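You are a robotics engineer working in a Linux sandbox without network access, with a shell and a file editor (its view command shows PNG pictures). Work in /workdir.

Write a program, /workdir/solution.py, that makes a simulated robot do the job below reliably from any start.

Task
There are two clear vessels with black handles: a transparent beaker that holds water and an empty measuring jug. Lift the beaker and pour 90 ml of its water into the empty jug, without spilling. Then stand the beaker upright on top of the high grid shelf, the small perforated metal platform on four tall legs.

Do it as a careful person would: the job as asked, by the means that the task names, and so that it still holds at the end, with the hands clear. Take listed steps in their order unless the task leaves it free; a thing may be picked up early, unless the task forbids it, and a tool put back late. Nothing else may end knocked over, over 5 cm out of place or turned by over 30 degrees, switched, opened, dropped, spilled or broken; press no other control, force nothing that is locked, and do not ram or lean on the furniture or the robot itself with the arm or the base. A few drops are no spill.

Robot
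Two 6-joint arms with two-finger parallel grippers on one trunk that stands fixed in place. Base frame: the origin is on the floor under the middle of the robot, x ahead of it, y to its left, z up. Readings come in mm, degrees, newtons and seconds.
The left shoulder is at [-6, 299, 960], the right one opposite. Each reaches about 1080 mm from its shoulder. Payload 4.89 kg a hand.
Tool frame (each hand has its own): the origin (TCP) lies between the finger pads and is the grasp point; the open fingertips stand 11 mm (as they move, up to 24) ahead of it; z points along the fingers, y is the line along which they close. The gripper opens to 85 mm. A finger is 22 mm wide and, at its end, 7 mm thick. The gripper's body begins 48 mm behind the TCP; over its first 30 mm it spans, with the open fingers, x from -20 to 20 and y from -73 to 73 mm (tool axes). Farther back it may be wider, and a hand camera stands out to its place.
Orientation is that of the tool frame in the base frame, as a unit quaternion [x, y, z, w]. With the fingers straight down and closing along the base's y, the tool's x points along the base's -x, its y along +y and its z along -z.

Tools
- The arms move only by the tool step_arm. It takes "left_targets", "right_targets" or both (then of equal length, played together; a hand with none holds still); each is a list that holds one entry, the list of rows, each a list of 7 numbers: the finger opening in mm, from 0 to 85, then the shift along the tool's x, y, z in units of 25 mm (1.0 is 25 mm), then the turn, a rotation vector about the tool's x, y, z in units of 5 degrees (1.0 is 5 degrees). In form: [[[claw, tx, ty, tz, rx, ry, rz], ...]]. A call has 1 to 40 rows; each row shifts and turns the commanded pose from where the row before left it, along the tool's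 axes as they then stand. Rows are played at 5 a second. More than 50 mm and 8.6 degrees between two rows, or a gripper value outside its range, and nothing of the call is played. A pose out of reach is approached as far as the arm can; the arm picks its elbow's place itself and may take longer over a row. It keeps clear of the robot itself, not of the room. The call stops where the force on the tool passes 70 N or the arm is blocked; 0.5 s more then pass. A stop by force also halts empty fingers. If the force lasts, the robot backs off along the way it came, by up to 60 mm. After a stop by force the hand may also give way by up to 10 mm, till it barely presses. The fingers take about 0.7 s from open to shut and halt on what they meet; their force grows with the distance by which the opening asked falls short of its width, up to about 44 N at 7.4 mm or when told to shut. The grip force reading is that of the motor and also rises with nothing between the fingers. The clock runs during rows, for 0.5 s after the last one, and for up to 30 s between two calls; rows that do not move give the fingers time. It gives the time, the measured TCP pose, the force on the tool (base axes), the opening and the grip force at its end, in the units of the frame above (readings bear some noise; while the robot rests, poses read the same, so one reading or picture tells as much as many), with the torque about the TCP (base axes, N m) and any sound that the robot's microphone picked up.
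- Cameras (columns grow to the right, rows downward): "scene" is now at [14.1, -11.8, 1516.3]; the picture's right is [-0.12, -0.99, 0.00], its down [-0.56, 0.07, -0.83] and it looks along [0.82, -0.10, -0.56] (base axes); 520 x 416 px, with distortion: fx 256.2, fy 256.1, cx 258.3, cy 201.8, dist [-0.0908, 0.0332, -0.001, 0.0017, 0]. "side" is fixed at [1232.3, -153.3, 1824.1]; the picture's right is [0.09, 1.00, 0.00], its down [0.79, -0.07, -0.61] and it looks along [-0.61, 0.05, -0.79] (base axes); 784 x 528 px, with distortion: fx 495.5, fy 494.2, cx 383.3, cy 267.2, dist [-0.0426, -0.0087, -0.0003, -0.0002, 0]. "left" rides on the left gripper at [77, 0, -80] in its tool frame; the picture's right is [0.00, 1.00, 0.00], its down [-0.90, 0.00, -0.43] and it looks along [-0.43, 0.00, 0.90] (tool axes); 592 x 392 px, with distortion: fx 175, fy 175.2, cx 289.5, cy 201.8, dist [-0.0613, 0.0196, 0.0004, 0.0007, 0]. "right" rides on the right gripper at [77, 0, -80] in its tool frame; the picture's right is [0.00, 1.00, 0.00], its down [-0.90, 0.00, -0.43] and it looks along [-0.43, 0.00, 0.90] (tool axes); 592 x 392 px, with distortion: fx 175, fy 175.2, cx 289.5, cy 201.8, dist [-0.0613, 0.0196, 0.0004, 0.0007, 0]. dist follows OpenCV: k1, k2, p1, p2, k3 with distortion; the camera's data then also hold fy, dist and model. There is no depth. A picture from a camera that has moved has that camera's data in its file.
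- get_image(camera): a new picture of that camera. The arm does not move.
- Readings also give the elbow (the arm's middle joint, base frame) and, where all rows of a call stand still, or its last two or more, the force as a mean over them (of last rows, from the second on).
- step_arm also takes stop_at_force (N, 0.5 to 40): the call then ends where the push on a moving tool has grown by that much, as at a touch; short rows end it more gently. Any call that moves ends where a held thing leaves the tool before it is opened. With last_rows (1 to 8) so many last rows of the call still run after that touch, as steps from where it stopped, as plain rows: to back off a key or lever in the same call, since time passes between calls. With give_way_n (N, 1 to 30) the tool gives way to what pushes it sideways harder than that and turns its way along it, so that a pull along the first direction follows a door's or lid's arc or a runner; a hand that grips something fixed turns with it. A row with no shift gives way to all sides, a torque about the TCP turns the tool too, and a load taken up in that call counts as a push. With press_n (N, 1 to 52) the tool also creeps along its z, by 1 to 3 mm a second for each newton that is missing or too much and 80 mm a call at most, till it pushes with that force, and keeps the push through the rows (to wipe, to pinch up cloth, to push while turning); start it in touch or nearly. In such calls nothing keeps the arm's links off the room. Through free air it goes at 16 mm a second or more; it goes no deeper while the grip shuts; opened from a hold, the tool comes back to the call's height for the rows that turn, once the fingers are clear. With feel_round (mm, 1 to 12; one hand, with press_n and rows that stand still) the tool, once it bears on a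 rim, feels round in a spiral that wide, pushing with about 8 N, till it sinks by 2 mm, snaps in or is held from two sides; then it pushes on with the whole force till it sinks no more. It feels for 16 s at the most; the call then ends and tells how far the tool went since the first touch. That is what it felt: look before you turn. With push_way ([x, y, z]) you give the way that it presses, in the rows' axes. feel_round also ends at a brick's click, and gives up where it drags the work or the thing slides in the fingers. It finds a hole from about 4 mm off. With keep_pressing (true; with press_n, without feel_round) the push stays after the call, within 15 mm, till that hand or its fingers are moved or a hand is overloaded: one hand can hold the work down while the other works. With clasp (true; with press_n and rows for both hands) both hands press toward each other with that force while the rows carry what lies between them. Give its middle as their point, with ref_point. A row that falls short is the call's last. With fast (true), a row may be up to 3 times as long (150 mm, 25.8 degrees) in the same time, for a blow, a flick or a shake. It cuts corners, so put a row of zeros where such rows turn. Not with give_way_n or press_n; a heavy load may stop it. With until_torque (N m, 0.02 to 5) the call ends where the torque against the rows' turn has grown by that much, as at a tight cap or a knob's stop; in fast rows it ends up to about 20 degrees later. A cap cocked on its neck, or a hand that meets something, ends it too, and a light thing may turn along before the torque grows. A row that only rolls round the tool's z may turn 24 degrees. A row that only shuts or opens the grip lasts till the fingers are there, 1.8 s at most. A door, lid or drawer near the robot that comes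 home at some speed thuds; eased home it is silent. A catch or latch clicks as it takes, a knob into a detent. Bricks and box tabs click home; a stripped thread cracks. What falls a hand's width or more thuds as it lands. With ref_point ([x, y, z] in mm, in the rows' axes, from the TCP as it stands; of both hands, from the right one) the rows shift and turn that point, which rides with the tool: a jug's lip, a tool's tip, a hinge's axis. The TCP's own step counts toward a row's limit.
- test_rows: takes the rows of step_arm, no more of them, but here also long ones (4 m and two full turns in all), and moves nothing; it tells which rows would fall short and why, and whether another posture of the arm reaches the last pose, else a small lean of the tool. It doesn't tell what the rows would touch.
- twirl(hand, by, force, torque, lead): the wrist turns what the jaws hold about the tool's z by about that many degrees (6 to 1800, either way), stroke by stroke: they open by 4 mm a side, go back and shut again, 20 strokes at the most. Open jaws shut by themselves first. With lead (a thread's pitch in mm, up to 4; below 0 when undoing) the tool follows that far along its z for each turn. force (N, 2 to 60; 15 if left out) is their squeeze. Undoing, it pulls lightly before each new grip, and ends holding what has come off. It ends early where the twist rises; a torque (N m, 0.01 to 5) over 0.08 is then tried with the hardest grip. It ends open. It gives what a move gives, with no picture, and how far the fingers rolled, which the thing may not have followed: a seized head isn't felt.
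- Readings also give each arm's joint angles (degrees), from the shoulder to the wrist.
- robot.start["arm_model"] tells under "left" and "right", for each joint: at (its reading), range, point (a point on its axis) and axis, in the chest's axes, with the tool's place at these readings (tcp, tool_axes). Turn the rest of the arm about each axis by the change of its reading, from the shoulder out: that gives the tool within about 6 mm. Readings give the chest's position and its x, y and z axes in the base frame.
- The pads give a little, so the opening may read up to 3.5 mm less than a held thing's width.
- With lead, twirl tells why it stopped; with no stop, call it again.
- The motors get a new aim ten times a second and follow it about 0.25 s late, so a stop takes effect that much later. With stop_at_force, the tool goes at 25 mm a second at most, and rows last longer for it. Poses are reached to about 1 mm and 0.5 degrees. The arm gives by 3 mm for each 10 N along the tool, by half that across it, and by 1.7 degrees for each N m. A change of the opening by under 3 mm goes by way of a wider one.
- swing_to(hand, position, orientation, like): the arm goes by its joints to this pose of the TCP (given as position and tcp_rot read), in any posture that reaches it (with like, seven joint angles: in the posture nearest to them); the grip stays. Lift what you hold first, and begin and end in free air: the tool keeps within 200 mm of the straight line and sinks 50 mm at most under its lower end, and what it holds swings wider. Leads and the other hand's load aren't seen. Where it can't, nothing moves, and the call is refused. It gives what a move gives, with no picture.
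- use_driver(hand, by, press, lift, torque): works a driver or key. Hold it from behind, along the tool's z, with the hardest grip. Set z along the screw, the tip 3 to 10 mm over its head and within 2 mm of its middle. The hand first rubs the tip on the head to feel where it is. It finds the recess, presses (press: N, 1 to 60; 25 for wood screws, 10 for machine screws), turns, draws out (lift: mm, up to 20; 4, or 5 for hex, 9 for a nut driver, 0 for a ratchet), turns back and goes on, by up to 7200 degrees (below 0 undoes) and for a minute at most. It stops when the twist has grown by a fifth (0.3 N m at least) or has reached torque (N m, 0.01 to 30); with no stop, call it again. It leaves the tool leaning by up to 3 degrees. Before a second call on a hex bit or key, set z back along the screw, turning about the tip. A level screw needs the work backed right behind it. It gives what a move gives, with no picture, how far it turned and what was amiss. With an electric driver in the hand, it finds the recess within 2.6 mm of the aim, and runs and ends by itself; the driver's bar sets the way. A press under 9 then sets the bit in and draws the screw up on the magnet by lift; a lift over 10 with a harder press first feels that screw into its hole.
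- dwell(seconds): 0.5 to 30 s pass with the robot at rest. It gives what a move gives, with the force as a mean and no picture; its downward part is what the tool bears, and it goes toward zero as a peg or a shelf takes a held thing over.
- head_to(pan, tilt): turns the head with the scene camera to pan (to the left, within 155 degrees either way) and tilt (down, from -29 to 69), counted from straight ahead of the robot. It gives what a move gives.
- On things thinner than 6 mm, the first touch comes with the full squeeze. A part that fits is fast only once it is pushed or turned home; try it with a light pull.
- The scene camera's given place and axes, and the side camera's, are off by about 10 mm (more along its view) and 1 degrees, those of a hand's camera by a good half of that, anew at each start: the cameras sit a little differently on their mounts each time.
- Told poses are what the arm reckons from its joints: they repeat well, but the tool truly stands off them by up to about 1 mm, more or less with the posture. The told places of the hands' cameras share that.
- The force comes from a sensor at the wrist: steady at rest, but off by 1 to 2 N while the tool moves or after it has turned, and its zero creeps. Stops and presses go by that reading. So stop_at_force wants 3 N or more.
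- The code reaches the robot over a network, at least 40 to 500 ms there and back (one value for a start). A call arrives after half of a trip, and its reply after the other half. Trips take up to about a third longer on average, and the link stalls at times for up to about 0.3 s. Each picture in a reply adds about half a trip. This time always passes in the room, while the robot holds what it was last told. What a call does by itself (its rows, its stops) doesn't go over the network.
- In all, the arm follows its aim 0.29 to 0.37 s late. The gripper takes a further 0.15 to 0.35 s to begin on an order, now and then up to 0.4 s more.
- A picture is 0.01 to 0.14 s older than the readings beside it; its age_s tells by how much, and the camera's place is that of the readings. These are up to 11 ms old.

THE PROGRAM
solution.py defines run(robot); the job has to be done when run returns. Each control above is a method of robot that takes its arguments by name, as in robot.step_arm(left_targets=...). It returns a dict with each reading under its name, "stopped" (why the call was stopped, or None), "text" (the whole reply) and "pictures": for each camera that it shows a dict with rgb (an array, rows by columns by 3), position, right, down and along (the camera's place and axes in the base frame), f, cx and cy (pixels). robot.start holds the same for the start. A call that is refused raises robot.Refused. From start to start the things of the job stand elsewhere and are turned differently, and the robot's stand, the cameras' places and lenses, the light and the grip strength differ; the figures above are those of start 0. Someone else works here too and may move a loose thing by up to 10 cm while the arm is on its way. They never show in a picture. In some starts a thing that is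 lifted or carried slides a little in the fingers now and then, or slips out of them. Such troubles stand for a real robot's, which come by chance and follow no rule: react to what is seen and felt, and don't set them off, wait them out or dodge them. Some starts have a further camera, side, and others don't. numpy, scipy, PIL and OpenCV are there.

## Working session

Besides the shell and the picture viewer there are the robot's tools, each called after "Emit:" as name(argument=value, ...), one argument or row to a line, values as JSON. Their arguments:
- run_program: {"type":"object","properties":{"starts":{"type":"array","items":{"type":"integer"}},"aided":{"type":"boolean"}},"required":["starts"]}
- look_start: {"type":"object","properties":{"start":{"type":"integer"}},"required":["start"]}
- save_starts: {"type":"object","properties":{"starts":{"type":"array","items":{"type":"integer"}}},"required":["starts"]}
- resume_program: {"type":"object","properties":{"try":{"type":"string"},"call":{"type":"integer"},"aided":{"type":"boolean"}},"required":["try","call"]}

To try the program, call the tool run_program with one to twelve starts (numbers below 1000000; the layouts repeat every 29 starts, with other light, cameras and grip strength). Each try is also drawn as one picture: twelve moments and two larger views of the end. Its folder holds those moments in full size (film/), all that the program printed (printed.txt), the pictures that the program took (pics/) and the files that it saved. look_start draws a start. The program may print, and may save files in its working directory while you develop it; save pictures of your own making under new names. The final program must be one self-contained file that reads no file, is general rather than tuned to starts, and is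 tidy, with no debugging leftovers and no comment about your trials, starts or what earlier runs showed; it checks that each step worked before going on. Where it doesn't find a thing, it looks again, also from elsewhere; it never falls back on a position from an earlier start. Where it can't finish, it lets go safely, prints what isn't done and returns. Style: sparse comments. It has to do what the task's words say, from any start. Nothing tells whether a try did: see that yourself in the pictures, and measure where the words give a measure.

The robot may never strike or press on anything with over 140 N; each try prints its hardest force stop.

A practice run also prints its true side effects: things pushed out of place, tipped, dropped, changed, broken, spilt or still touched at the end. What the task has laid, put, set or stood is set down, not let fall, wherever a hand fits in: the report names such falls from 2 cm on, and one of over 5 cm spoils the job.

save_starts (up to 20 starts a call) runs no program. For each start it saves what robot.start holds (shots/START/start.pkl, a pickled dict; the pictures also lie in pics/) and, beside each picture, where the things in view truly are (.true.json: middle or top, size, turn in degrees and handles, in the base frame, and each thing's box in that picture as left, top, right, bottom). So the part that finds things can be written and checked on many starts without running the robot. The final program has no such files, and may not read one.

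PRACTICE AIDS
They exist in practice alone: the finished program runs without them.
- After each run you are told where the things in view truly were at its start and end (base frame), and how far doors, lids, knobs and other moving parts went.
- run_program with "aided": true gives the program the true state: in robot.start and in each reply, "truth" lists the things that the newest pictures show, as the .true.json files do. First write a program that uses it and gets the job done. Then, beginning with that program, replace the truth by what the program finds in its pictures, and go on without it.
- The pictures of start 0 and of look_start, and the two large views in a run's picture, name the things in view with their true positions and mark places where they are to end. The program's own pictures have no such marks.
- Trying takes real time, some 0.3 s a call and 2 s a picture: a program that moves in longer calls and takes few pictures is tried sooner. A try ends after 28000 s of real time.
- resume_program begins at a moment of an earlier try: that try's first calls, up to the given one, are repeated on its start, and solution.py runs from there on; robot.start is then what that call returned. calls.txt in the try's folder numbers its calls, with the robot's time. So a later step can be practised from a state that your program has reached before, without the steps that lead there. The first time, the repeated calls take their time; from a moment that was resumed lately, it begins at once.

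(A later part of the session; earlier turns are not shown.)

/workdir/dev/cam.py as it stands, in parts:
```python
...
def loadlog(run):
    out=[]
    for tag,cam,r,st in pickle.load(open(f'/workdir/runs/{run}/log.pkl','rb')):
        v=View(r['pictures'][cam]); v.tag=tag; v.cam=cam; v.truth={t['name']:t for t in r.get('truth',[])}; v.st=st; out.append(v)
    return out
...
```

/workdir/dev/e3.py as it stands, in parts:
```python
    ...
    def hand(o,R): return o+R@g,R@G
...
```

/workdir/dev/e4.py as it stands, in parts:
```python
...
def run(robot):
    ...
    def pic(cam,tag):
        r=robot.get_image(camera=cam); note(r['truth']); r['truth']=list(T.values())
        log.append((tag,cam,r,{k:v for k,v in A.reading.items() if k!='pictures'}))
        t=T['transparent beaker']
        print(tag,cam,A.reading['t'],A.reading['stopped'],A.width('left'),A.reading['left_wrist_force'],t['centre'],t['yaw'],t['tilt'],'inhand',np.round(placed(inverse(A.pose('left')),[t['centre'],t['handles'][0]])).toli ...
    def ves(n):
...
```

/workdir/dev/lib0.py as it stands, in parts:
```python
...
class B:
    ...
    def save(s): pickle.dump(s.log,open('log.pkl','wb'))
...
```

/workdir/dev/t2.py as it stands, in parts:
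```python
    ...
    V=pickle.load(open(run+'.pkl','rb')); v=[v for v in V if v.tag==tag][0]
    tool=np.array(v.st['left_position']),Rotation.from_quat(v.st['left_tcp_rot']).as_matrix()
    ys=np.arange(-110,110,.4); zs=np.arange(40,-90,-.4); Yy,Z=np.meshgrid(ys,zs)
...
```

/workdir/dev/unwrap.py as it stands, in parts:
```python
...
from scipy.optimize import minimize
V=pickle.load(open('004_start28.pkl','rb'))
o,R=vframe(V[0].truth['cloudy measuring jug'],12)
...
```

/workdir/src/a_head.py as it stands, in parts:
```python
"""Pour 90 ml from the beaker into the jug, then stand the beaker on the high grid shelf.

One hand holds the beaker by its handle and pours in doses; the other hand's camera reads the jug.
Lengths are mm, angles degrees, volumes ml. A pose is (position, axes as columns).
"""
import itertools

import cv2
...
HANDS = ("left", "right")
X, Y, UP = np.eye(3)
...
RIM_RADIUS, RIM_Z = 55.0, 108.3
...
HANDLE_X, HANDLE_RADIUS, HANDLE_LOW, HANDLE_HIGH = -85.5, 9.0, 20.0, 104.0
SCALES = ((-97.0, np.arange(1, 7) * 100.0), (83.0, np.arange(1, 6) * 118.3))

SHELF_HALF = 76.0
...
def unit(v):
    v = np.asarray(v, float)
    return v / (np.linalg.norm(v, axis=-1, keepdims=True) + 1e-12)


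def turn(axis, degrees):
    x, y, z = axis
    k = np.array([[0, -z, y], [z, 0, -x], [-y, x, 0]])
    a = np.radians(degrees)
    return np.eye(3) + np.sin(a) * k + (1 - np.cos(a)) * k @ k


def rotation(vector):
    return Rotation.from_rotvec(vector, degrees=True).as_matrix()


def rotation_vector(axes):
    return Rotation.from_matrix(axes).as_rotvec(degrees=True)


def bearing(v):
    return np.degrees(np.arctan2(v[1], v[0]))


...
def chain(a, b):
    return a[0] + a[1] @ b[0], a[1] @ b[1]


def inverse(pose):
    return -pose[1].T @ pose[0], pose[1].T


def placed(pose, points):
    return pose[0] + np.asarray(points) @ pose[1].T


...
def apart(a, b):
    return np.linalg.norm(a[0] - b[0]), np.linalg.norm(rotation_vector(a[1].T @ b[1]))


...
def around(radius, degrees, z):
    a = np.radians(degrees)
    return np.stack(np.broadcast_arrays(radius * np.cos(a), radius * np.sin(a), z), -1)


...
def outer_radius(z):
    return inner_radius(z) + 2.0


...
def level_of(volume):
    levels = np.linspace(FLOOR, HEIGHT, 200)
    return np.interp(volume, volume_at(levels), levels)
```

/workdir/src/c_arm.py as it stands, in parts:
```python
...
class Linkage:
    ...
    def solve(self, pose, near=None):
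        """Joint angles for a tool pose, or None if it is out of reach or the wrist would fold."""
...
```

View /workdir/dev/m.png

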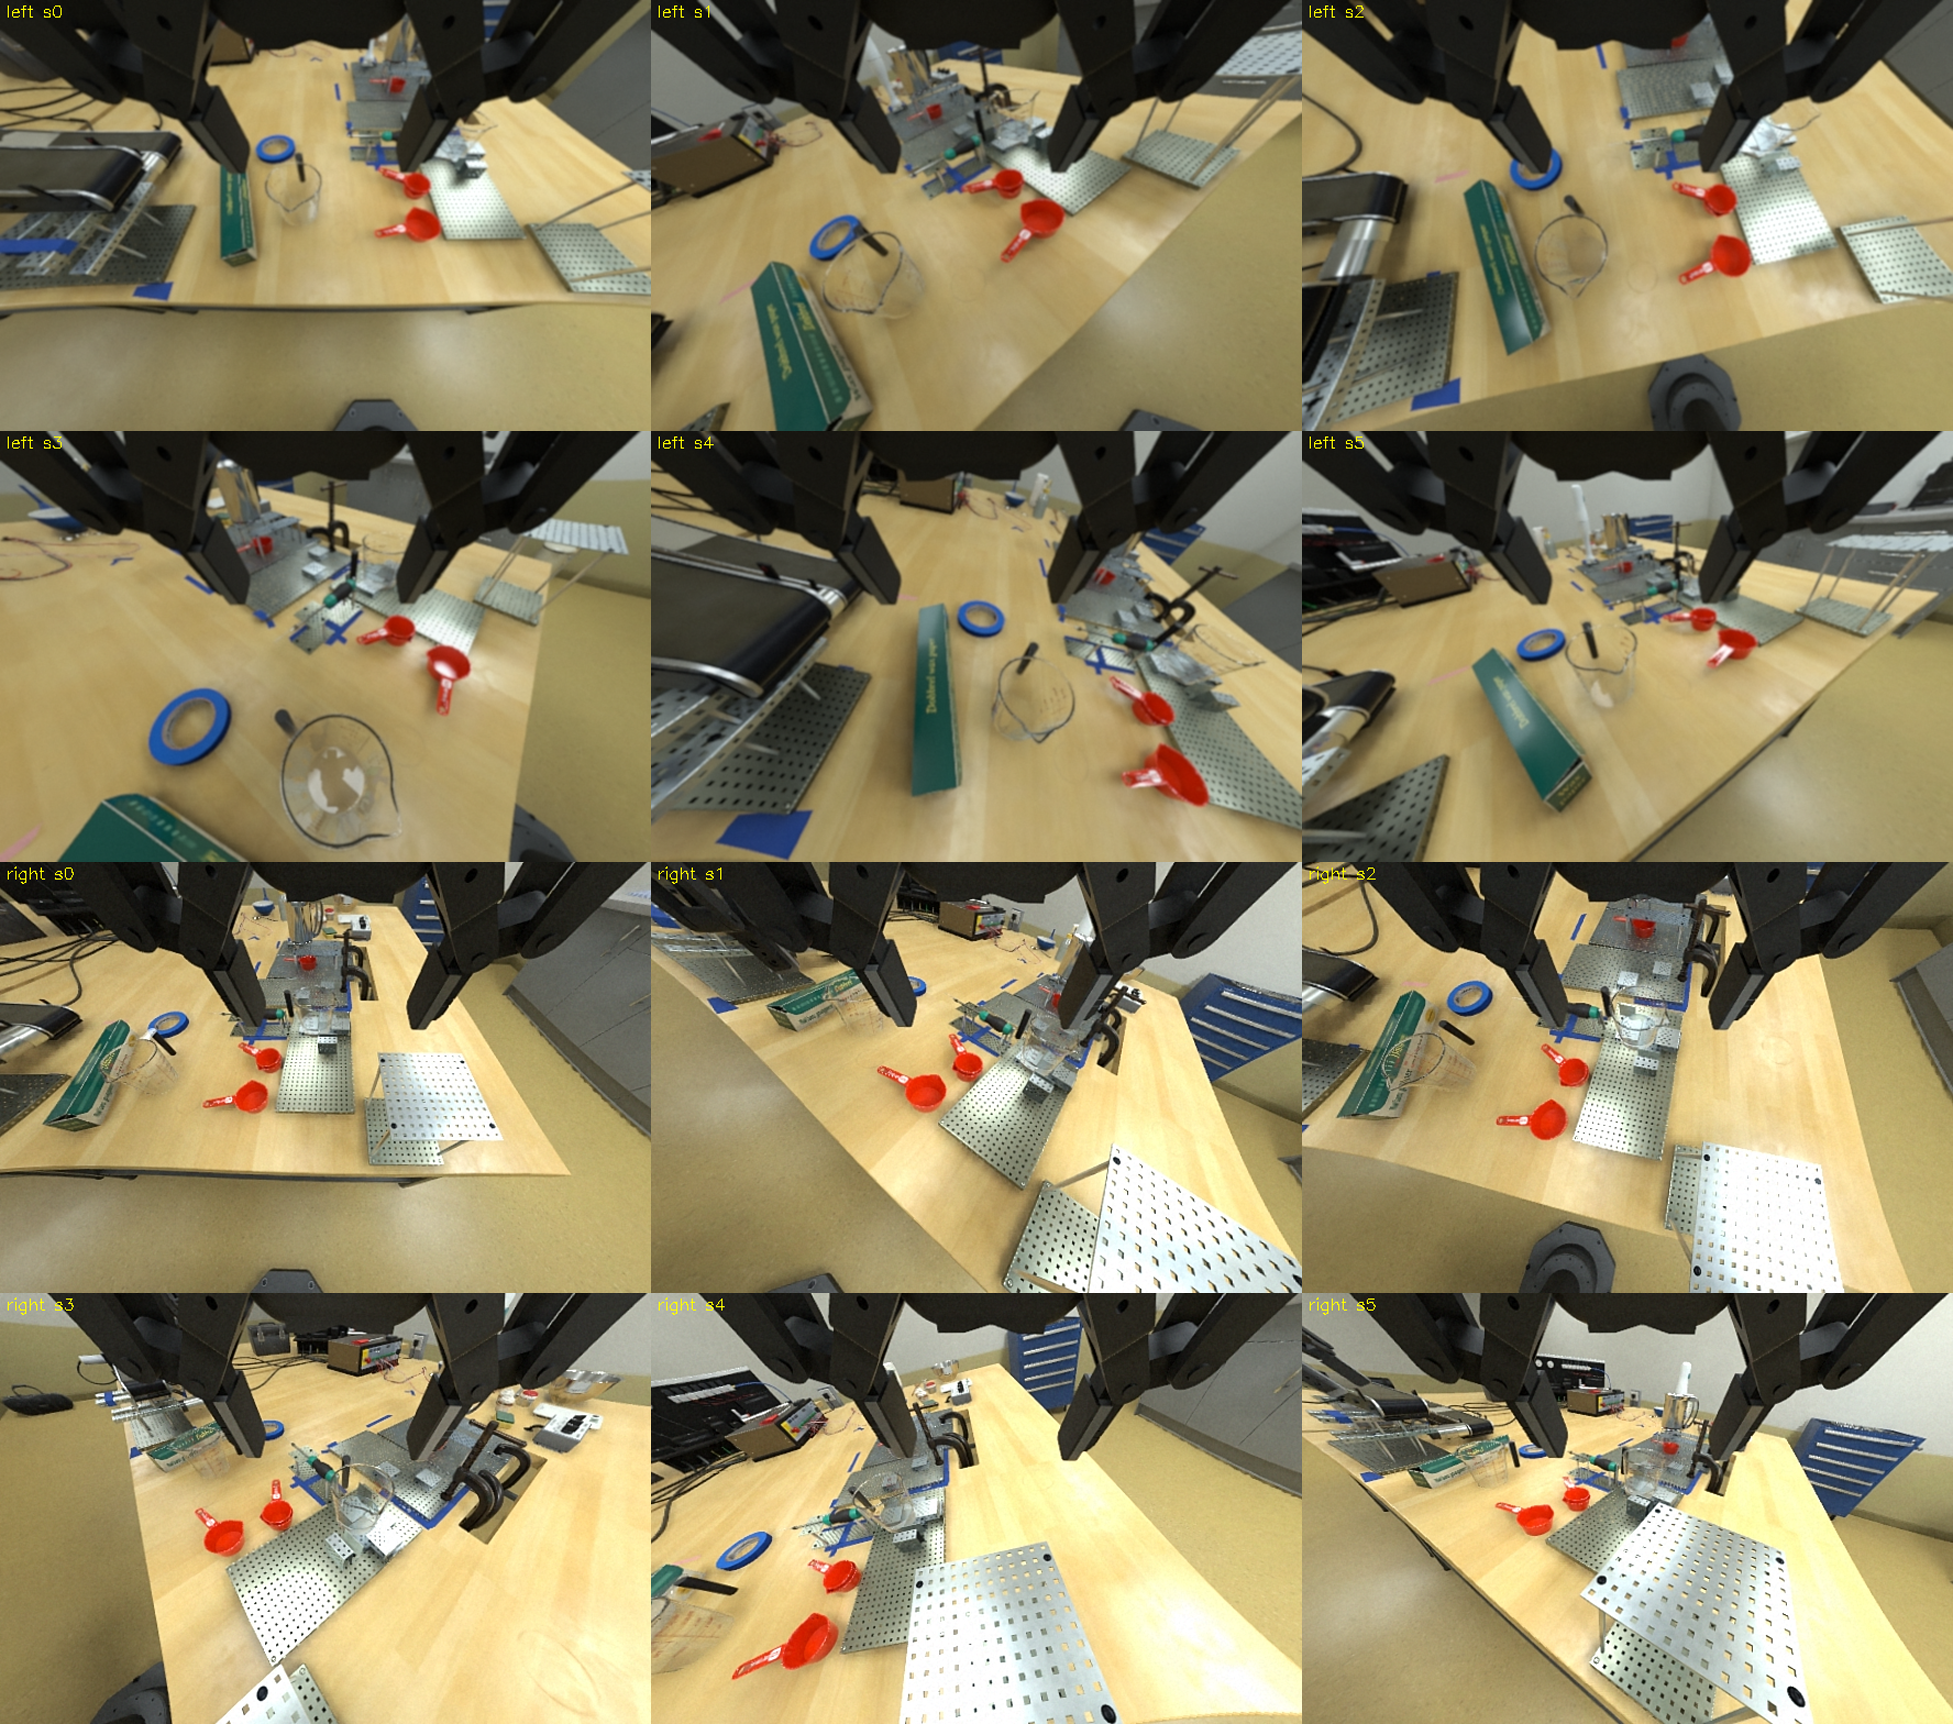

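View /workdir/dev/m2.png

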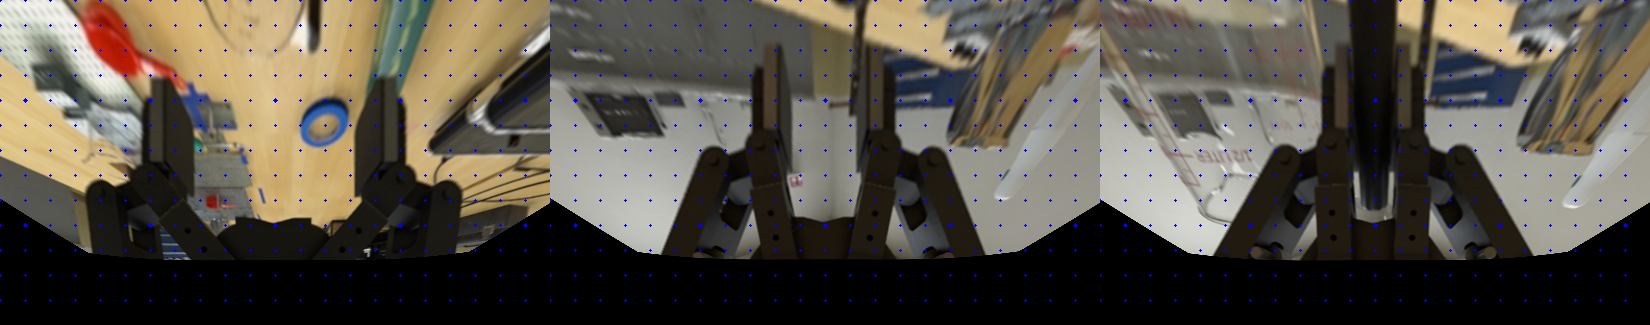

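```bash
cd /workdir && cat > src/b_vision.py <<'E'
# ---------------------------------------------------------------- pictures

class View:
    """One picture of a hand's camera."""

    def __init__(self, picture, hand, tool, width):
        self.rgb = np.ascontiguousarray(picture["rgb"], np.uint8)
        self.hand, self.tool, self.width = hand, tool, width
        axes = Rotation.from_matrix(np.column_stack([picture["right"], picture["down"], picture["along"]]))
        self.told = self.pose = np.array(picture["position"], float), axes.as_matrix()
        self.focal = np.float32([picture["f"], picture.get("fy", picture["f"])])
        self.centre = np.float32([picture["cx"], picture["cy"]])
        self.distortion = np.float32(picture.get("dist", np.zeros(5)))
        self.maps = {}

    def remount(self, mount):
        self.pose = chain(self.told, (mount[:3], rotation(mount[3:])))

    def bend(self, x, y):
        k1, k2, p1, p2, k3 = self.distortion
        r = np.minimum(x * x + y * y, 5)
        gain = 1 + r * (k1 + r * (k2 + r * k3)) + 2 * p1 * y + 2 * p2 * x
        return np.stack([x * gain + p2 * r, y * gain + p1 * r], -1)

    def project(self, points):
        local = np.float32((points - self.pose[0]) @ self.pose[1])
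        depth = np.maximum(local[..., 2], 1e-3)
        return self.bend(local[..., 0] / depth, local[..., 1] / depth) * self.focal + self.centre

    def rays(self, pixels):
        """Directions in the camera's own axes."""
        bent = (pixels - self.centre) / self.focal
        flat = bent.copy()
        for _ in range(25):
            flat += 0.7 * (bent - self.bend(*flat.T))
        return unit(np.c_[flat, np.ones(len(flat))])

    def shows(self, points):
        """Whether points are in the picture and not behind the gripper."""
        pixels = self.project(points)
        inside = ((pixels > 4) & (pixels < np.array(self.rgb.shape[1::-1]) - 5)).all(-1)
        eye, rays = placed(inverse(self.tool), self.pose[0]), (points - self.pose[0]) @ self.tool[1]
        crossing = eye + rays * (eye[0] - 11) / np.maximum(-rays[..., :1], 1e-3)
        aside = np.abs(crossing[..., 1]) - self.width / 2
        behind = 25 - 13 * (self.width / 85) ** 2 - crossing[..., 2]
        bulk = np.where(behind > 40, 15 + 0.55 * behind, 13)
        return inside & ~((behind > 0) & (aside > -self.width / 8) & (aside < bulk) | (crossing[..., 2] < -47))

    @cached_property
    def features(self):
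        grey = cv2.cvtColor(self.rgb, cv2.COLOR_RGB2GRAY)
        sift = cv2.SIFT_create(2500, contrastThreshold=0.02, enable_precise_upscale=True)
        keys, descriptors = sift.detectAndCompute(grey, None)
        return np.array([key.pt for key in keys]), np.sqrt(descriptors / descriptors.sum(1, keepdims=True))

    @cached_property
    def evidence(self):
        """Maps from 0 to 1: black things, thin dark lines, red print, and grey metal against wood."""
        rgb = cv2.GaussianBlur(np.float32(self.rgb), (0, 0), 0.5)
        value = rgb.max(2)
        red, green, blue = np.log(rgb + 25).transpose(2, 0, 1)
        disc = cv2.getStructuringElement(cv2.MORPH_ELLIPSE, (7, 7))
        return {"dark": np.clip(1 - value / (0.75 * np.percentile(value, 70)), 0, 1),
                "line": np.tanh(cv2.morphologyEx(red + green, cv2.MORPH_BLACKHAT, disc) / 0.5),
                "red": np.tanh(cv2.morphologyEx(red - green, cv2.MORPH_TOPHAT, disc) / 0.15),
                "metal": np.clip((blue - red - np.percentile(blue - red, 30)) / 0.4, 0, 1)}

    def read(self, kind, blur, points):
        if (kind, blur) not in self.maps:
            self.maps[kind, blur] = cv2.GaussianBlur(np.float32(self.evidence[kind]), (0, 0), blur)
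        return self.sample(self.maps[kind, blur], points)

    def sample(self, image, points):
        return cv2.remap(image, self.project(points), None, cv2.INTER_LINEAR, borderMode=cv2.BORDER_REPLICATE)


def matched_rays(a, b):
    (pixels_a, marks_a), (pixels_b, marks_b) = a.features, b.features
    likeness = marks_a @ marks_b.T
    i, j = np.arange(len(marks_a)), likeness.argmax(1)
    second, best = np.partition(likeness, -2, axis=1)[:, -2:].T
    good = ((likeness.argmax(0)[j] == i) & (1 - best < 0.6 * (1 - second))
            & (np.linalg.norm(pixels_a - pixels_b[j], axis=1) > 3))
    return a.rays(pixels_a[good]), b.rays(pixels_b[j[good]])


class Cameras:
    """Takes pictures, and finds how each camera really sits on its hand from what they have in common."""

    def __init__(self, arms):
        self.arms = arms
        self.mounts = np.zeros((2, 6))
        self.views, self.pairs = [], []

    def look(self, hand, learn=False):
        picture = self.arms.robot.get_image(camera=hand)["pictures"][hand]
        view = View(picture, hand, self.arms.pose(hand), self.arms.width(hand))
        view.remount(self.mounts[HANDS.index(hand)])
        if learn:
            self.pairs += [(view, old, *matched_rays(view, old)) for old in self.views
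                           if view.pose[1][:, 2] @ old.pose[1][:, 2] > 0.4 and 20 < apart(view.pose, old.pose)[0] < 500]
            self.views.append(view)
        return view

    def misses(self, mounts):
        """By how many pixels matched rays miss each other."""
        for view in self.views:
            view.remount(mounts[HANDS.index(view.hand)])
        misses = []
        for a, b, rays_a, rays_b in self.pairs:
            rays_a, rays_b, base = rays_a @ a.pose[1].T, rays_b @ b.pose[1].T, unit(b.pose[0] - a.pose[0])
            normal_a, normal_b = np.cross(base, rays_a), np.cross(base, rays_b)
            misses.append(a.focal[0] * (normal_a * rays_b).sum(1) / np.sqrt((normal_a ** 2 + normal_b ** 2).sum(1)))
        return np.concatenate(misses)

    def calibrate(self):
        stiffness = np.tile([0.03, 0.03, 0.02, 0.3, 0.3, 0.3], 2) ** 2
        for scale in (4, 3, 2, 1, 0.7, 0.5, 0.5, 0.5):
            misses = self.misses(self.mounts)
            jac = np.array([self.misses(self.mounts + 1e-3 * e) - misses for e in np.eye(12).reshape(12, 2, 6)]) / 1e-3
            weighted = jac / (1 + (misses / scale) ** 2) ** 2
            pull = weighted @ misses + stiffness * self.mounts.ravel()
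            self.mounts -= np.linalg.solve(weighted @ jac.T + np.diag(stiffness), pull).reshape(2, 6)
        self.misses(self.mounts)

    def table_height(self):
        heights = []
        for a, b, rays_a, rays_b in self.pairs:
            rays_a, rays_b, base = rays_a @ a.pose[1].T, rays_b @ b.pose[1].T, b.pose[0] - a.pose[0]
            normal = np.cross(rays_a, rays_b)
            reach = (np.cross(base, rays_b) * normal).sum(1) / (normal ** 2).sum(1)
            good = (np.abs(unit(normal) @ base) < 2) & (reach > 150) & (reach < 700)
            heights += list((a.pose[0][2] + reach * rays_a[:, 2])[good])
        counts, edges = np.histogram(heights, np.arange(500, 1200, 2))
        return edges[ndimage.gaussian_filter1d(counts * 1.0, 3).argmax()]


# ---------------------------------------------------------------- fitting shapes to pictures
# An outline is a list of strokes (map, is it an edge, points, outward normals, weights) in the thing's own frame.

def stroke(kind, corners, eye, weight=1.0, edge=False):
    points, along = (corners[1:] + corners[:-1]) / 2, np.diff(corners, axis=0)
    across = np.cross(along, unit(eye - points))
    return kind, edge, points, unit(across), weight * np.linalg.norm(across, axis=1)


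def on_wall(degrees, z, count):
    degrees, z = np.linspace(*np.broadcast_to(degrees, 2), count + 1), np.linspace(*np.broadcast_to(z, 2), count + 1)
    return around(outer_radius(z), degrees, z)


def vessel_outline(eye):
    rod = np.array([HANDLE_X, 0, 0])
    facing = bearing(eye - rod)
    heights = np.linspace(HANDLE_LOW, HANDLE_HIGH, 13)
    low = facing + np.linspace(-90, 90 if eye[2] > HANDLE_LOW else -270, 6)
    high = facing + np.linspace(90, 270 if eye[2] > HANDLE_HIGH else -90, 6)
    contour = rod + np.vstack([around(HANDLE_RADIUS, low[:-1], HANDLE_LOW), around(HANDLE_RADIUS, facing + 90, heights),
                               around(HANDLE_RADIUS, high[1:-1], HANDLE_HIGH),
                               around(HANDLE_RADIUS, facing - 90, heights[::-1])])
    from_above = np.clip(4 * unit(eye - RIM_Z * UP)[2] - 0.6, 0, 1)
    outline = [stroke("dark", contour, eye, edge=True),
               stroke("line", around(RIM_RADIUS, np.linspace(30, 330, 31), RIM_Z), eye, from_above)]
    return outline + [stroke("red", on_wall(*mark), eye) for mark in PRINT]


def shelf_outline(eye):
    corners = around(SHELF_HALF * np.sqrt(2), 45 + 90 * np.arange(5), 0)
    return [stroke("metal", np.linspace(a, b, 13), eye, edge=True) for a, b in zip(corners, corners[1:])]


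def probes(view, pose, outline, blur):
    """For each map, the points to read in it and their signed weights."""
    eye = placed(inverse(pose), view.pose[0])
    found = {}
    for kind, edge, points, normals, weights in outline(eye):
        pixel = np.linalg.norm(points - eye, axis=1) / view.focal[0]
        step = normals * pixel[:, None] * (1.2 * blur + 0.6)
        weights = weights / np.maximum(pixel, 1.0) * view.shows(placed(pose, points))
        for offset, sign in ((-1, 1), (1, -1)) if edge else ((0, 1), (-1.8, -0.5), (1.8, -0.5)):
            found.setdefault(kind, []).append(np.c_[points + offset * step, sign * weights][weights > 0])
    return {kind: np.vstack(parts) for kind, parts in found.items() if sum(map(len, parts))}


def support(views, pose, outline, blur=0.7):
    """For each map, how well the pictures bear out a pose: 0 is not at all."""
    sums = {kind: np.array([0.0, 10.0]) for kind in ("dark", "line", "red", "metal")}
    for view in views:
        for kind, probe in probes(view, pose, outline, blur).items():
            values = view.read(kind, blur, placed(pose, probe[None, :, :3]))[0]
            sums[kind] += values @ probe[:, 3], np.maximum(probe[:, 3], 0).sum()
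    return {kind: total / weight for kind, (total, weight) in sums.items()}


def fit(views, pose, outline, spread, pivot=(0, 0, 0), blurs=(2.5, 1.3, 0.7), size=50, rounds=14):
    """The pose that the pictures bear out best, by differential evolution from blurred to sharp.

    spread bounds three shifts and three turns about the pivot, in the thing's own axes.
    """
    random = np.random.default_rng(0)
    spread, pivot = np.asarray(spread, float), np.asarray(pivot, float)

    def poses(genes):
        shifts, axes = genes[:, :3] * spread[:3], rotation(genes[:, 3:] * spread[3:])
        return placed(pose, pivot + shifts - axes @ pivot), pose[1] @ axes

    def rate(genes):
        positions, axes = poses(genes)
        return sum((view.read(kind, blur, probe[:, :3] @ axes.transpose(0, 2, 1) + positions[:, None]) @ probe[:, 3]
                    for view, kind, probe in tests), -0.1 * (genes ** 2).sum(1))

    best, crowd = pose, np.vstack([np.zeros(6), random.uniform(-1, 1, (size, 6))])
    for blur in blurs:
        tests = [(view, *item) for view in views for item in probes(view, best, outline, blur).items()]
        merit = rate(crowd)
        for _ in range(rounds):
            leaders = crowd[random.choice(np.argsort(-merit)[:size // 6], len(crowd))]
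            steps = leaders - crowd + random.permutation(crowd) - random.permutation(crowd)
            trials = np.clip(crowd + random.uniform(0.4, 0.9, (len(crowd), 1)) * steps, -1, 1)
            rated = rate(trials)
            crowd[rated > merit] = trials[rated > merit]
            merit = np.maximum(merit, rated)
        best = tuple(part[merit.argmax()] for part in poses(crowd))
    return best


E
python3 - <<'E'
p='/workdir/src/a_head.py'; s=open(p).read()
s=s.replace("import itertools\n","from functools import cached_property\n")
s=s.replace("SCALES = ((-97.0, np.arange(1, 7) * 100.0), (83.0, np.arange(1, 6) * 118.3))\n",
"""# The red print as strokes: bearings, heights, number of samples.
PRINT = ([(-97, (12, 91), 20), ((-134.5, -97), 78.7, 10), ((-136, -97), 44.6, 10)]
         + [((-97, -84.5), z, 3) for z in (20.4, 36.8, 51.9, 65.8, 78.7, 90.9)])
""")
open(p,'w').write(s)
E
cat > dev/L.py <<'E'
# dev loader: sources + logged runs
import pickle,glob,os,sys,time
for f in sorted(glob.glob('/workdir/src/*.py')): exec(compile(open(f).read(),f,'exec'))
np.set_printoptions(precision=2,suppress=True,linewidth=200)
class Fake:
    def __init__(s): s.robot=s
    def get_image(s,camera): return s.r
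    def pose(s,h): return np.array(s.st[h+'_position'],float),Rotation.from_quat(s.st[h+'_tcp_rot']).as_matrix()
    def width(s,h): return s.st[h+'_width']
def true_pose(t):
    R=turn(UP,t['yaw']); return np.array(t['centre'])+R@[12,0,-55],R
LEARN=('pre150','pre100','pre50','w0','w1','w2','w3','e0','e2','b130','b55')
def load(run,learn=lambda t:t[0]=='s' or t in LEARN,cache=True):
    F=Fake(); C=Cameras(F); V=[]; cf=f'/workdir/dev/cache/{run}.npy'
    have=cache and os.path.exists(cf)
    for tag,cam,r,st in pickle.load(open(f'/workdir/runs/{run}/log.pkl','rb')):
        F.r,F.st=r,st; v=C.look(cam,learn(tag) and not have); v.tag=tag; v.st=st; v.truth={t['name']:t for t in r.get('truth',[])}; V.append(v)
    if have: C.mounts=np.load(cf)
    else:
        C.calibrate()
        if cache: os.makedirs('/workdir/dev/cache',exist_ok=True); np.save(cf,C.mounts)
    for v in V: v.remount(C.mounts[HANDS.index(v.hand)])
    return V,C
def pick(V,tags,hand=None): return [v for t in tags.split(',') for v in V if v.tag==t and (hand is None or v.hand[0]==hand)]
def err(p,t): return np.r_[p[0]-t[0],rotation_vector(t[1].T@p[1])].round(1)
def draw(v,pose,outline,size=420,extra=(),pad=15):
    S=outline(placed(inverse(pose),v.pose[0])); P=np.vstack([s[2] for s in S]+([around(42,np.arange(0,360,30),0)] if outline is vessel_outline else []))
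    uv=v.project(placed(pose,P)); c=(uv.min(0)+uv.max(0))/2; h=min(250,(uv.max(0)-uv.min(0)).max()/2+pad); k=size/(2*h)
    M=np.float32([[-k,0,size/2+k*c[0]],[0,-k,size/2+k*c[1]]])
    im=cv2.warpAffine(np.ascontiguousarray(v.rgb[...,::-1]),M,(size,size),flags=cv2.INTER_CUBIC)
    for col,P in [({'dark':(0,255,0),'line':(255,0,0),'red':(255,255,0),'metal':(0,0,255)}.get(s[0],(255,0,255)),s[2][s[4]>0]) for s in S]+[((255,0,255),e) for e in extra]:
        W=placed(pose,P)
        if len(W):
            for q in v.project(W)[v.shows(W)]: cv2.circle(im,tuple(int(x*16) for x in M@np.r_[q,1]),16,col,-1,cv2.LINE_AA,4)
    cv2.putText(im,v.hand[0]+' '+v.tag,(3,13),0,.45,(0,255,255),1)
    return im
def sheet(ims,cols,out='/workdir/dev/m.png'):
    ims=list(ims)
    while len(ims)%cols: ims.append(np.zeros_like(ims[0]))
    cv2.imwrite(out,np.vstack([np.hstack(ims[i:i+cols]) for i in range(0,len(ims),cols)]))
RUNS=['006_start%d'%s for s in (0,1,3,5,11,13)]
BEAKER,JUG,SHELF='transparent beaker','cloudy measuring jug','high grid shelf'
def sup(*a,**k): return {k_:round(float(x),2) for k_,x in support(*a,**k).items() if x}
E
cd dev && rm -f 006_*.pkl && cat > t3.py <<'E'
from L import *
ims=[]
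for run in RUNS:
    t=time.time(); V,C=load(run,cache=True); print(run,C.mounts.ravel(),C.pairs and C.table_height(),round(time.time()-t,1))
    S=[v for v in V if v.tag[0]=='s']
    for name,W in ((JUG,S),(JUG,pick(V,'w3,e0,e1,e2')),(BEAKER,S),(BEAKER,S+pick(V,'pre150,pre100,pre50')),(BEAKER,pick(V,'pre150,pre100,pre50'))):
        if W[0].tag=='w3': W=W[1:]
        T=true_pose(W[0].truth[name]); t=time.time()
        p=fit(W,chain(T,(np.array([4,-3,3]),turn(UP,5))),vessel_outline,[12,12,12,0,0,15])
        print('  ',name[:6],len(W),err(p,T),sup(W,p,vessel_outline),round(time.time()-t,1))
        if run==RUNS[3] and len(W)<5: ims+=[draw(v,p,vessel_outline,600) for v in W]
    T=np.array(S[0].truth[SHELF]['top']),np.eye(3)
    p=fit(S,chain(T,(np.array([4,-3,3]),turn(UP,5))),shelf_outline,[12,12,12,0,0,15]); print('   shelf',err(p,T),sup(S,p,shelf_outline))
sheet(ims,3)
E
python3 t3.py
```

```text
006_start0 [-4.77  2.82 16.06 -0.09  0.28  0.15 -1.35  2.03  0.32 -0.25  0.04  0.24] 870 4.7
   cloudy 13 [0.8 0.1 0.4 0.  0.  0.3] {'dark': 0.52, 'line': 0.44, 'red': 0.02} 0.8
   cloudy 3 [1.1 2.1 0.  0.  0.  2.1] {'dark': 0.54, 'line': 0.34, 'red': 0.04} 0.3
   transp 13 [-0.8 -1.5 -0.9  0.   0.  -0.2] {'dark': 0.4, 'line': 0.15, 'red': 0.03} 0.5
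   transp 16 [-1.7 -0.9  1.7  0.   0.  -1.3] {'dark': 0.4, 'line': 0.16, 'red': 0.07} 0.7
   transp 3 [-1.7 -1.3  2.1  0.   0.  -1.9] {'dark': 0.42, 'line': 0.38, 'red': 0.15} 0.1
   shelf [0.4 1.5 1.  0.  0.  0. ] {'metal': 0.54}
006_start1 [-0.1   3.27  7.74 -0.16  0.17  0.73  2.29  4.25 -2.18 -0.28  0.05 -0.06] 864 4.3
   cloudy 13 [-0.1 -0.3 -1.1  0.   0.   0.1] {'dark': 0.51, 'line': 0.46, 'red': 0.01} 0.8
   cloudy 3 [ 0.4 -0.3 -1.2  0.   0.   1.7] {'dark': 0.48, 'line': 0.24, 'red': 0.05} 0.2
   transp 13 [ 2.2 -3.4 -3.4  0.   0.   1.1] {'dark': 0.38, 'line': 0.08, 'red': 0.06} 0.5
   transp 16 [-0.4 -1.4 -0.3  0.   0.  -0.8] {'dark': 0.4, 'line': 0.12, 'red': 0.07} 0.6
   transp 3 [-1.6 -0.9  0.4  0.   0.  -2.2] {'dark': 0.43, 'line': 0.38, 'red': 0.16} 0.1
   shelf [ 0.8 -0.4  0.9  0.   0.   0.2] {'metal': 0.49}
006_start3 [-5.79  4.59  6.83  0.63  0.03  0.2   2.01 -3.29  6.36 -1.09  0.31 -1.01] 872 5.0
   cloudy 13 [-1.  -1.1 -1.8  0.   0.  -0.4] {'dark': 0.46, 'line': 0.34, 'red': 0.03} 0.8
   cloudy 3 [-0.2  1.7 -0.7  0.   0.   0.3] {'dark': 0.24, 'line': 0.24, 'red': 0.11} 0.2
   transp 13 [-0.5 -0.4 -2.8  0.   0.   0.5] {'dark': 0.4, 'line': 0.13, 'red': 0.03} 0.5
   transp 16 [-0.9 -0.6 -0.8  0.   0.  -0. ] {'dark': 0.37, 'line': 0.14, 'red': 0.05} 0.6
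   transp 3 [-2.3 -2.1 -0.4  0.   0.  -3.6] {'dark': 0.37, 'line': 0.26, 'red': 0.09} 0.1
   shelf [ 0.5  2.2 -0.6  0.   0.   0.3] {'metal': 0.48}
006_start5 [ 1.35  3.1  -1.92 -0.89 -0.23  0.16 -2.33  0.51 -6.18 -0.05  0.05  0.56] 866 4.8
   cloudy 13 [-0.2 -1.4 -0.8  0.   0.   0.4] {'dark': 0.39, 'line': 0.34, 'red': 0.02} 0.8
   cloudy 3 [-0.4  0.2 -0.2  0.   0.   0.1] {'dark': 0.32, 'line': 0.14, 'red': 0.06} 0.2
   transp 13 [ 0.2 -0.2 -3.2  0.   0.   0.7] {'dark': 0.38, 'line': 0.16, 'red': 0.04} 0.6
   transp 16 [-1.2  0.1 -0.3  0.   0.  -0.6] {'dark': 0.38, 'line': 0.16, 'red': 0.07} 0.6
   transp 3 [-1.9 -0.8  0.1  0.   0.  -2.4] {'dark': 0.38, 'line': 0.32, 'red': 0.11} 0.1
   shelf [-0.1  2.5  1.6  0.   0.   0.3] {'metal': 0.51}
006_start11 [ 4.16  2.43  1.82 -0.18 -0.52  0.31  4.85 -2.13  4.61 -0.36 -0.03  0.23] 866 5.2
   cloudy 13 [ 1.3  1.1 -0.   0.   0.   0.1] {'dark': 0.46, 'line': 0.4, 'red': 0.05} 0.9
   cloudy 3 [-0.2  0.6  2.6  0.   0.  -1.5] {'dark': 0.46, 'line': 0.28, 'red': 0.11} 0.3
   transp 13 [ 0.9  0.8 -1.8  0.   0.   0.6] {'dark': 0.35, 'line': 0.12, 'red': 0.04} 0.7
   transp 16 [-0.3  0.7  0.2  0.   0.  -0.4] {'dark': 0.36, 'line': 0.13, 'red': 0.08} 0.6
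   transp 3 [-0.8  0.4  0.4  0.   0.  -1.4] {'dark': 0.37, 'line': 0.29, 'red': 0.14} 0.1
   shelf [0.6 2.5 2.2 0.  0.  0.2] {'metal': 0.43}
006_start13 [  4.47  -1.41 -12.71   0.36   0.4   -0.64  -1.26   0.89 -10.88  -0.24  -0.03   0.48] 866 4.4
   cloudy 13 [ 0.3 -0.4 -0.8  0.   0.   0.4] {'dark': 0.46, 'line': 0.38, 'red': 0.02} 0.9
   cloudy 3 [ 0.1 -9.9 -0.1  0.   0.   4.6] {'dark': 0.19, 'line': 0.09, 'red': 0.15} 0.2
   transp 13 [-0.3 -0.3 -1.7  0.   0.  -0.3] {'dark': 0.43, 'line': 0.14, 'red': 0.02} 0.5
   transp 16 [-0.5  0.1  0.2  0.   0.  -0.8] {'dark': 0.41, 'line': 0.15, 'red': 0.06} 0.6
   transp 3 [-1.3 -0.4  0.6  0.   0.  -2.4] {'dark': 0.41, 'line': 0.35, 'red': 0.13} 0.1
   shelf [0.1 2.2 0.4 0.  0.  0.2] {'metal': 0.51}
```

View /workdir/dev/m.png

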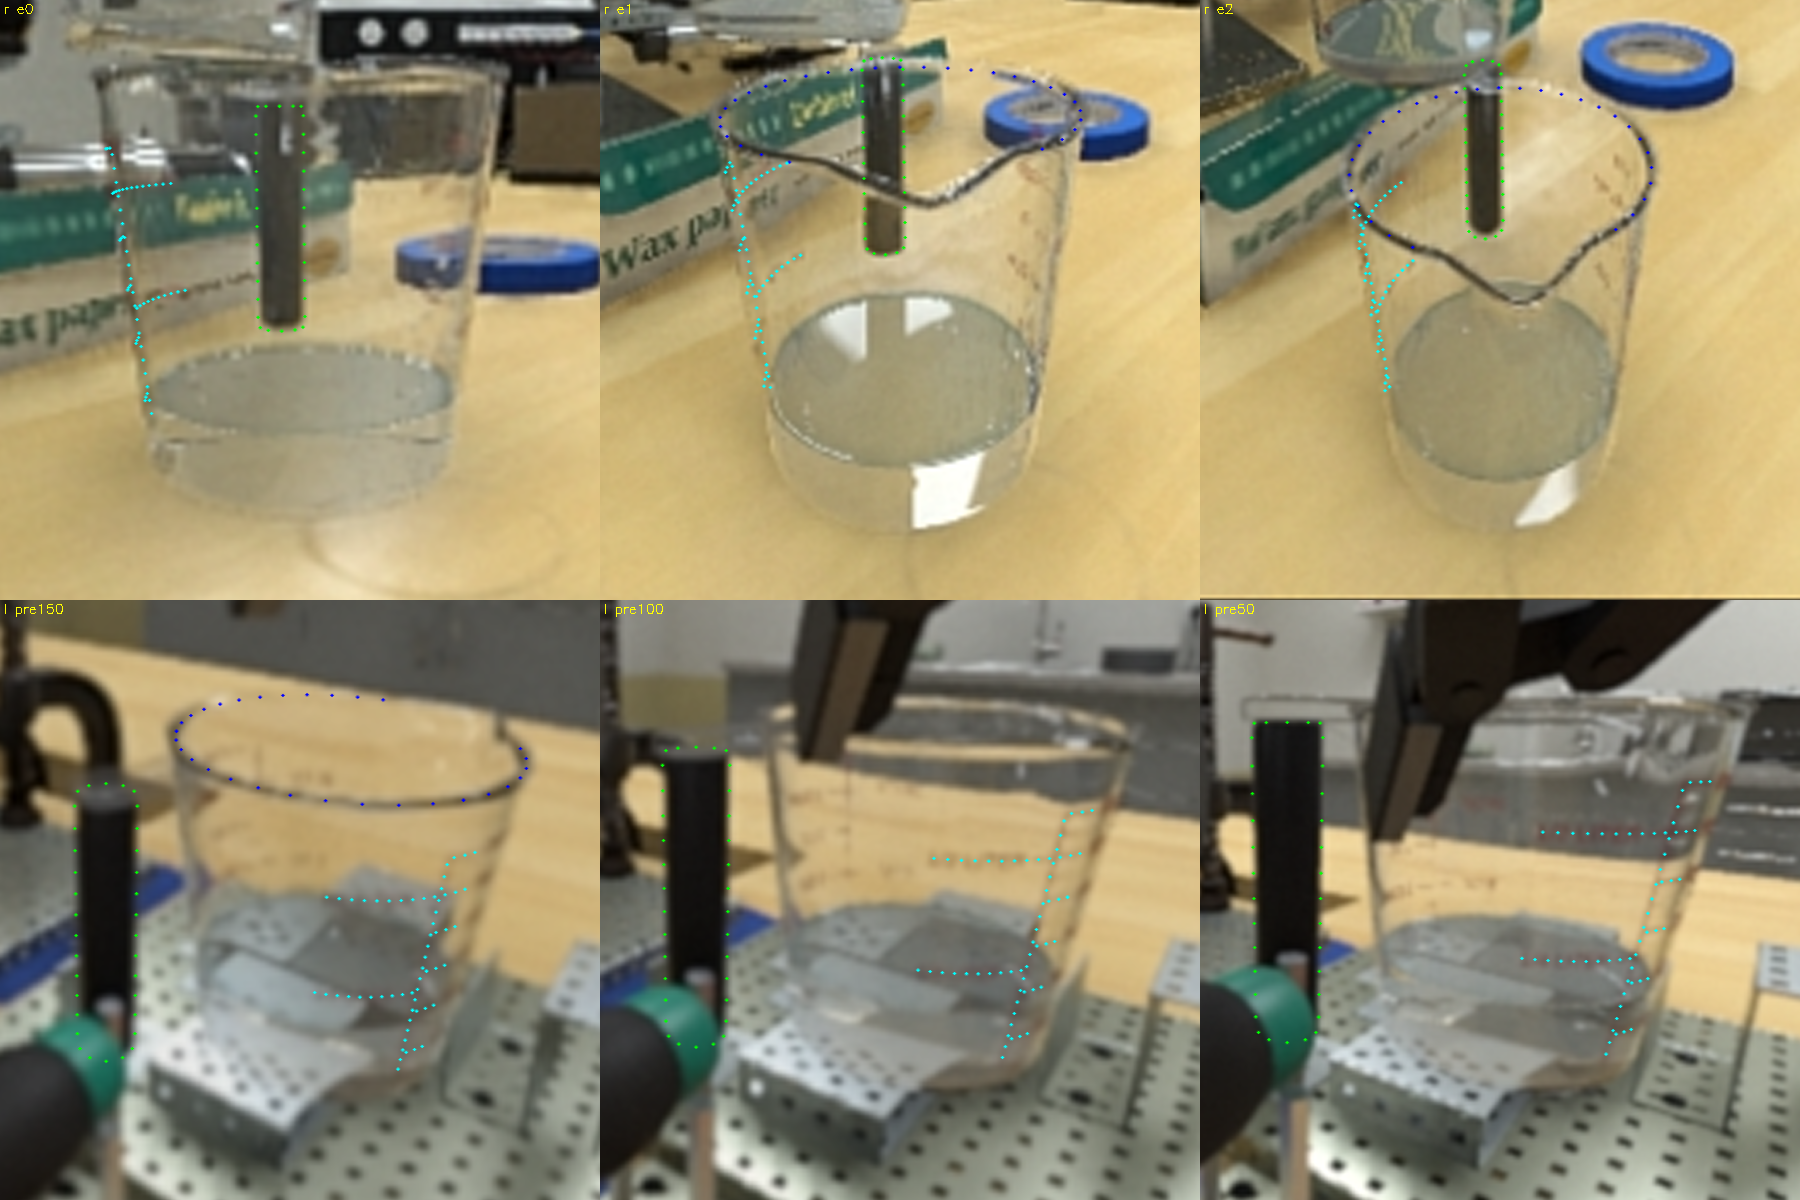

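```bash
cd /workdir/dev && cat > t4.py <<'E'
from L import *
A,Z=np.meshgrid(np.arange(-180,180,.2),np.arange(112,0,-.2)); P=around(outer_radius(Z),A,Z); N=around(1,A,0*Z)
acc=np.zeros(A.shape); wt=acc+1e-9
def add(W,p):
    global acc,wt
    for v in W:
        Q=placed(p,P); d=Q-v.pose[0]; r=np.linalg.norm(d,axis=-1)
        w=np.abs((unit(d)@p[1]*N).sum(-1))**3*(150/r)**4*v.shows(Q)
        acc+=w*v.sample(np.float32(v.evidence['red']),Q); wt+=w
for run in RUNS:
    V,C=load(run); S=[v for v in V if v.tag[0]=='s']
    W=pick(V,'w0,w1,w2,w3'); p=fit(S+W,true_pose(W[0].truth[JUG]),vessel_outline,[4,4,4,0,0,4]); add(W,p); print(err(p,true_pose(W[0].truth[JUG])))
    W=pick(V,'pre100,pre50,at'); p=fit(S+W,true_pose(W[0].truth[BEAKER]),vessel_outline,[4,4,4,0,0,4]); add(W,p); print(err(p,true_pose(W[0].truth[BEAKER])))
V,C=load('004_start28',lambda t:True); V=V[:25]
p=fit(V,true_pose(V[0].truth[JUG]),vessel_outline,[4,4,4,0,0,4]); add(V,p); print(err(p,true_pose(V[0].truth[JUG])))
im=np.uint8(np.clip(acc/wt*500,0,255))[...,None].repeat(3,2).copy()
for a in range(-180,180,10):
    cv2.putText(im,str(a),(int((a+180)*5)-8,555),0,.35,(0,255,255))
    for z in range(10,111,10): cv2.circle(im,(int((a+180)*5),int((112-z)*5)),2 if z%50==0 else 1,(0,0,255),-1)
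cv2.imwrite('m.png',im); np.save('print.npy',acc/wt)
print([(c,round(float(level_of(c*29.5735)),1)) for c in range(2,22,2)])
E
python3 t4.py
```

```text
[0.9 0.9 0.6 0.  0.  0.3]
[-1.3 -1.   1.7  0.   0.  -1.3]
[-0.1 -0.5 -0.8  0.   0.   0.4]
[-1.  -1.   0.1  0.   0.  -1.6]
[-1.  -1.  -0.6  0.   0.   0.3]
[-0.7 -0.8 -0.9  0.   0.  -0.2]
[-0.3 -1.2 -0.3  0.   0.   0.6]
[-1.  -0.  -0.4  0.   0.  -0.6]
[ 0.7  1.5  1.3  0.   0.  -1.1]
[-0.3  0.8  0.2  0.   0.  -0.6]
[ 0.2 -0.5 -0.6  0.   0.   0.1]
[-0.6  0.3  0.2  0.   0.  -1.2]
[ 0.1 -0.4 -0.   0.   0.  -0.1]
[(2, 13.2), (4, 23.5), (6, 33.3), (8, 42.5), (10, 51.3), (12, 59.6), (14, 67.6), (16, 75.3), (18, 82.7), (20, 89.8)]
```

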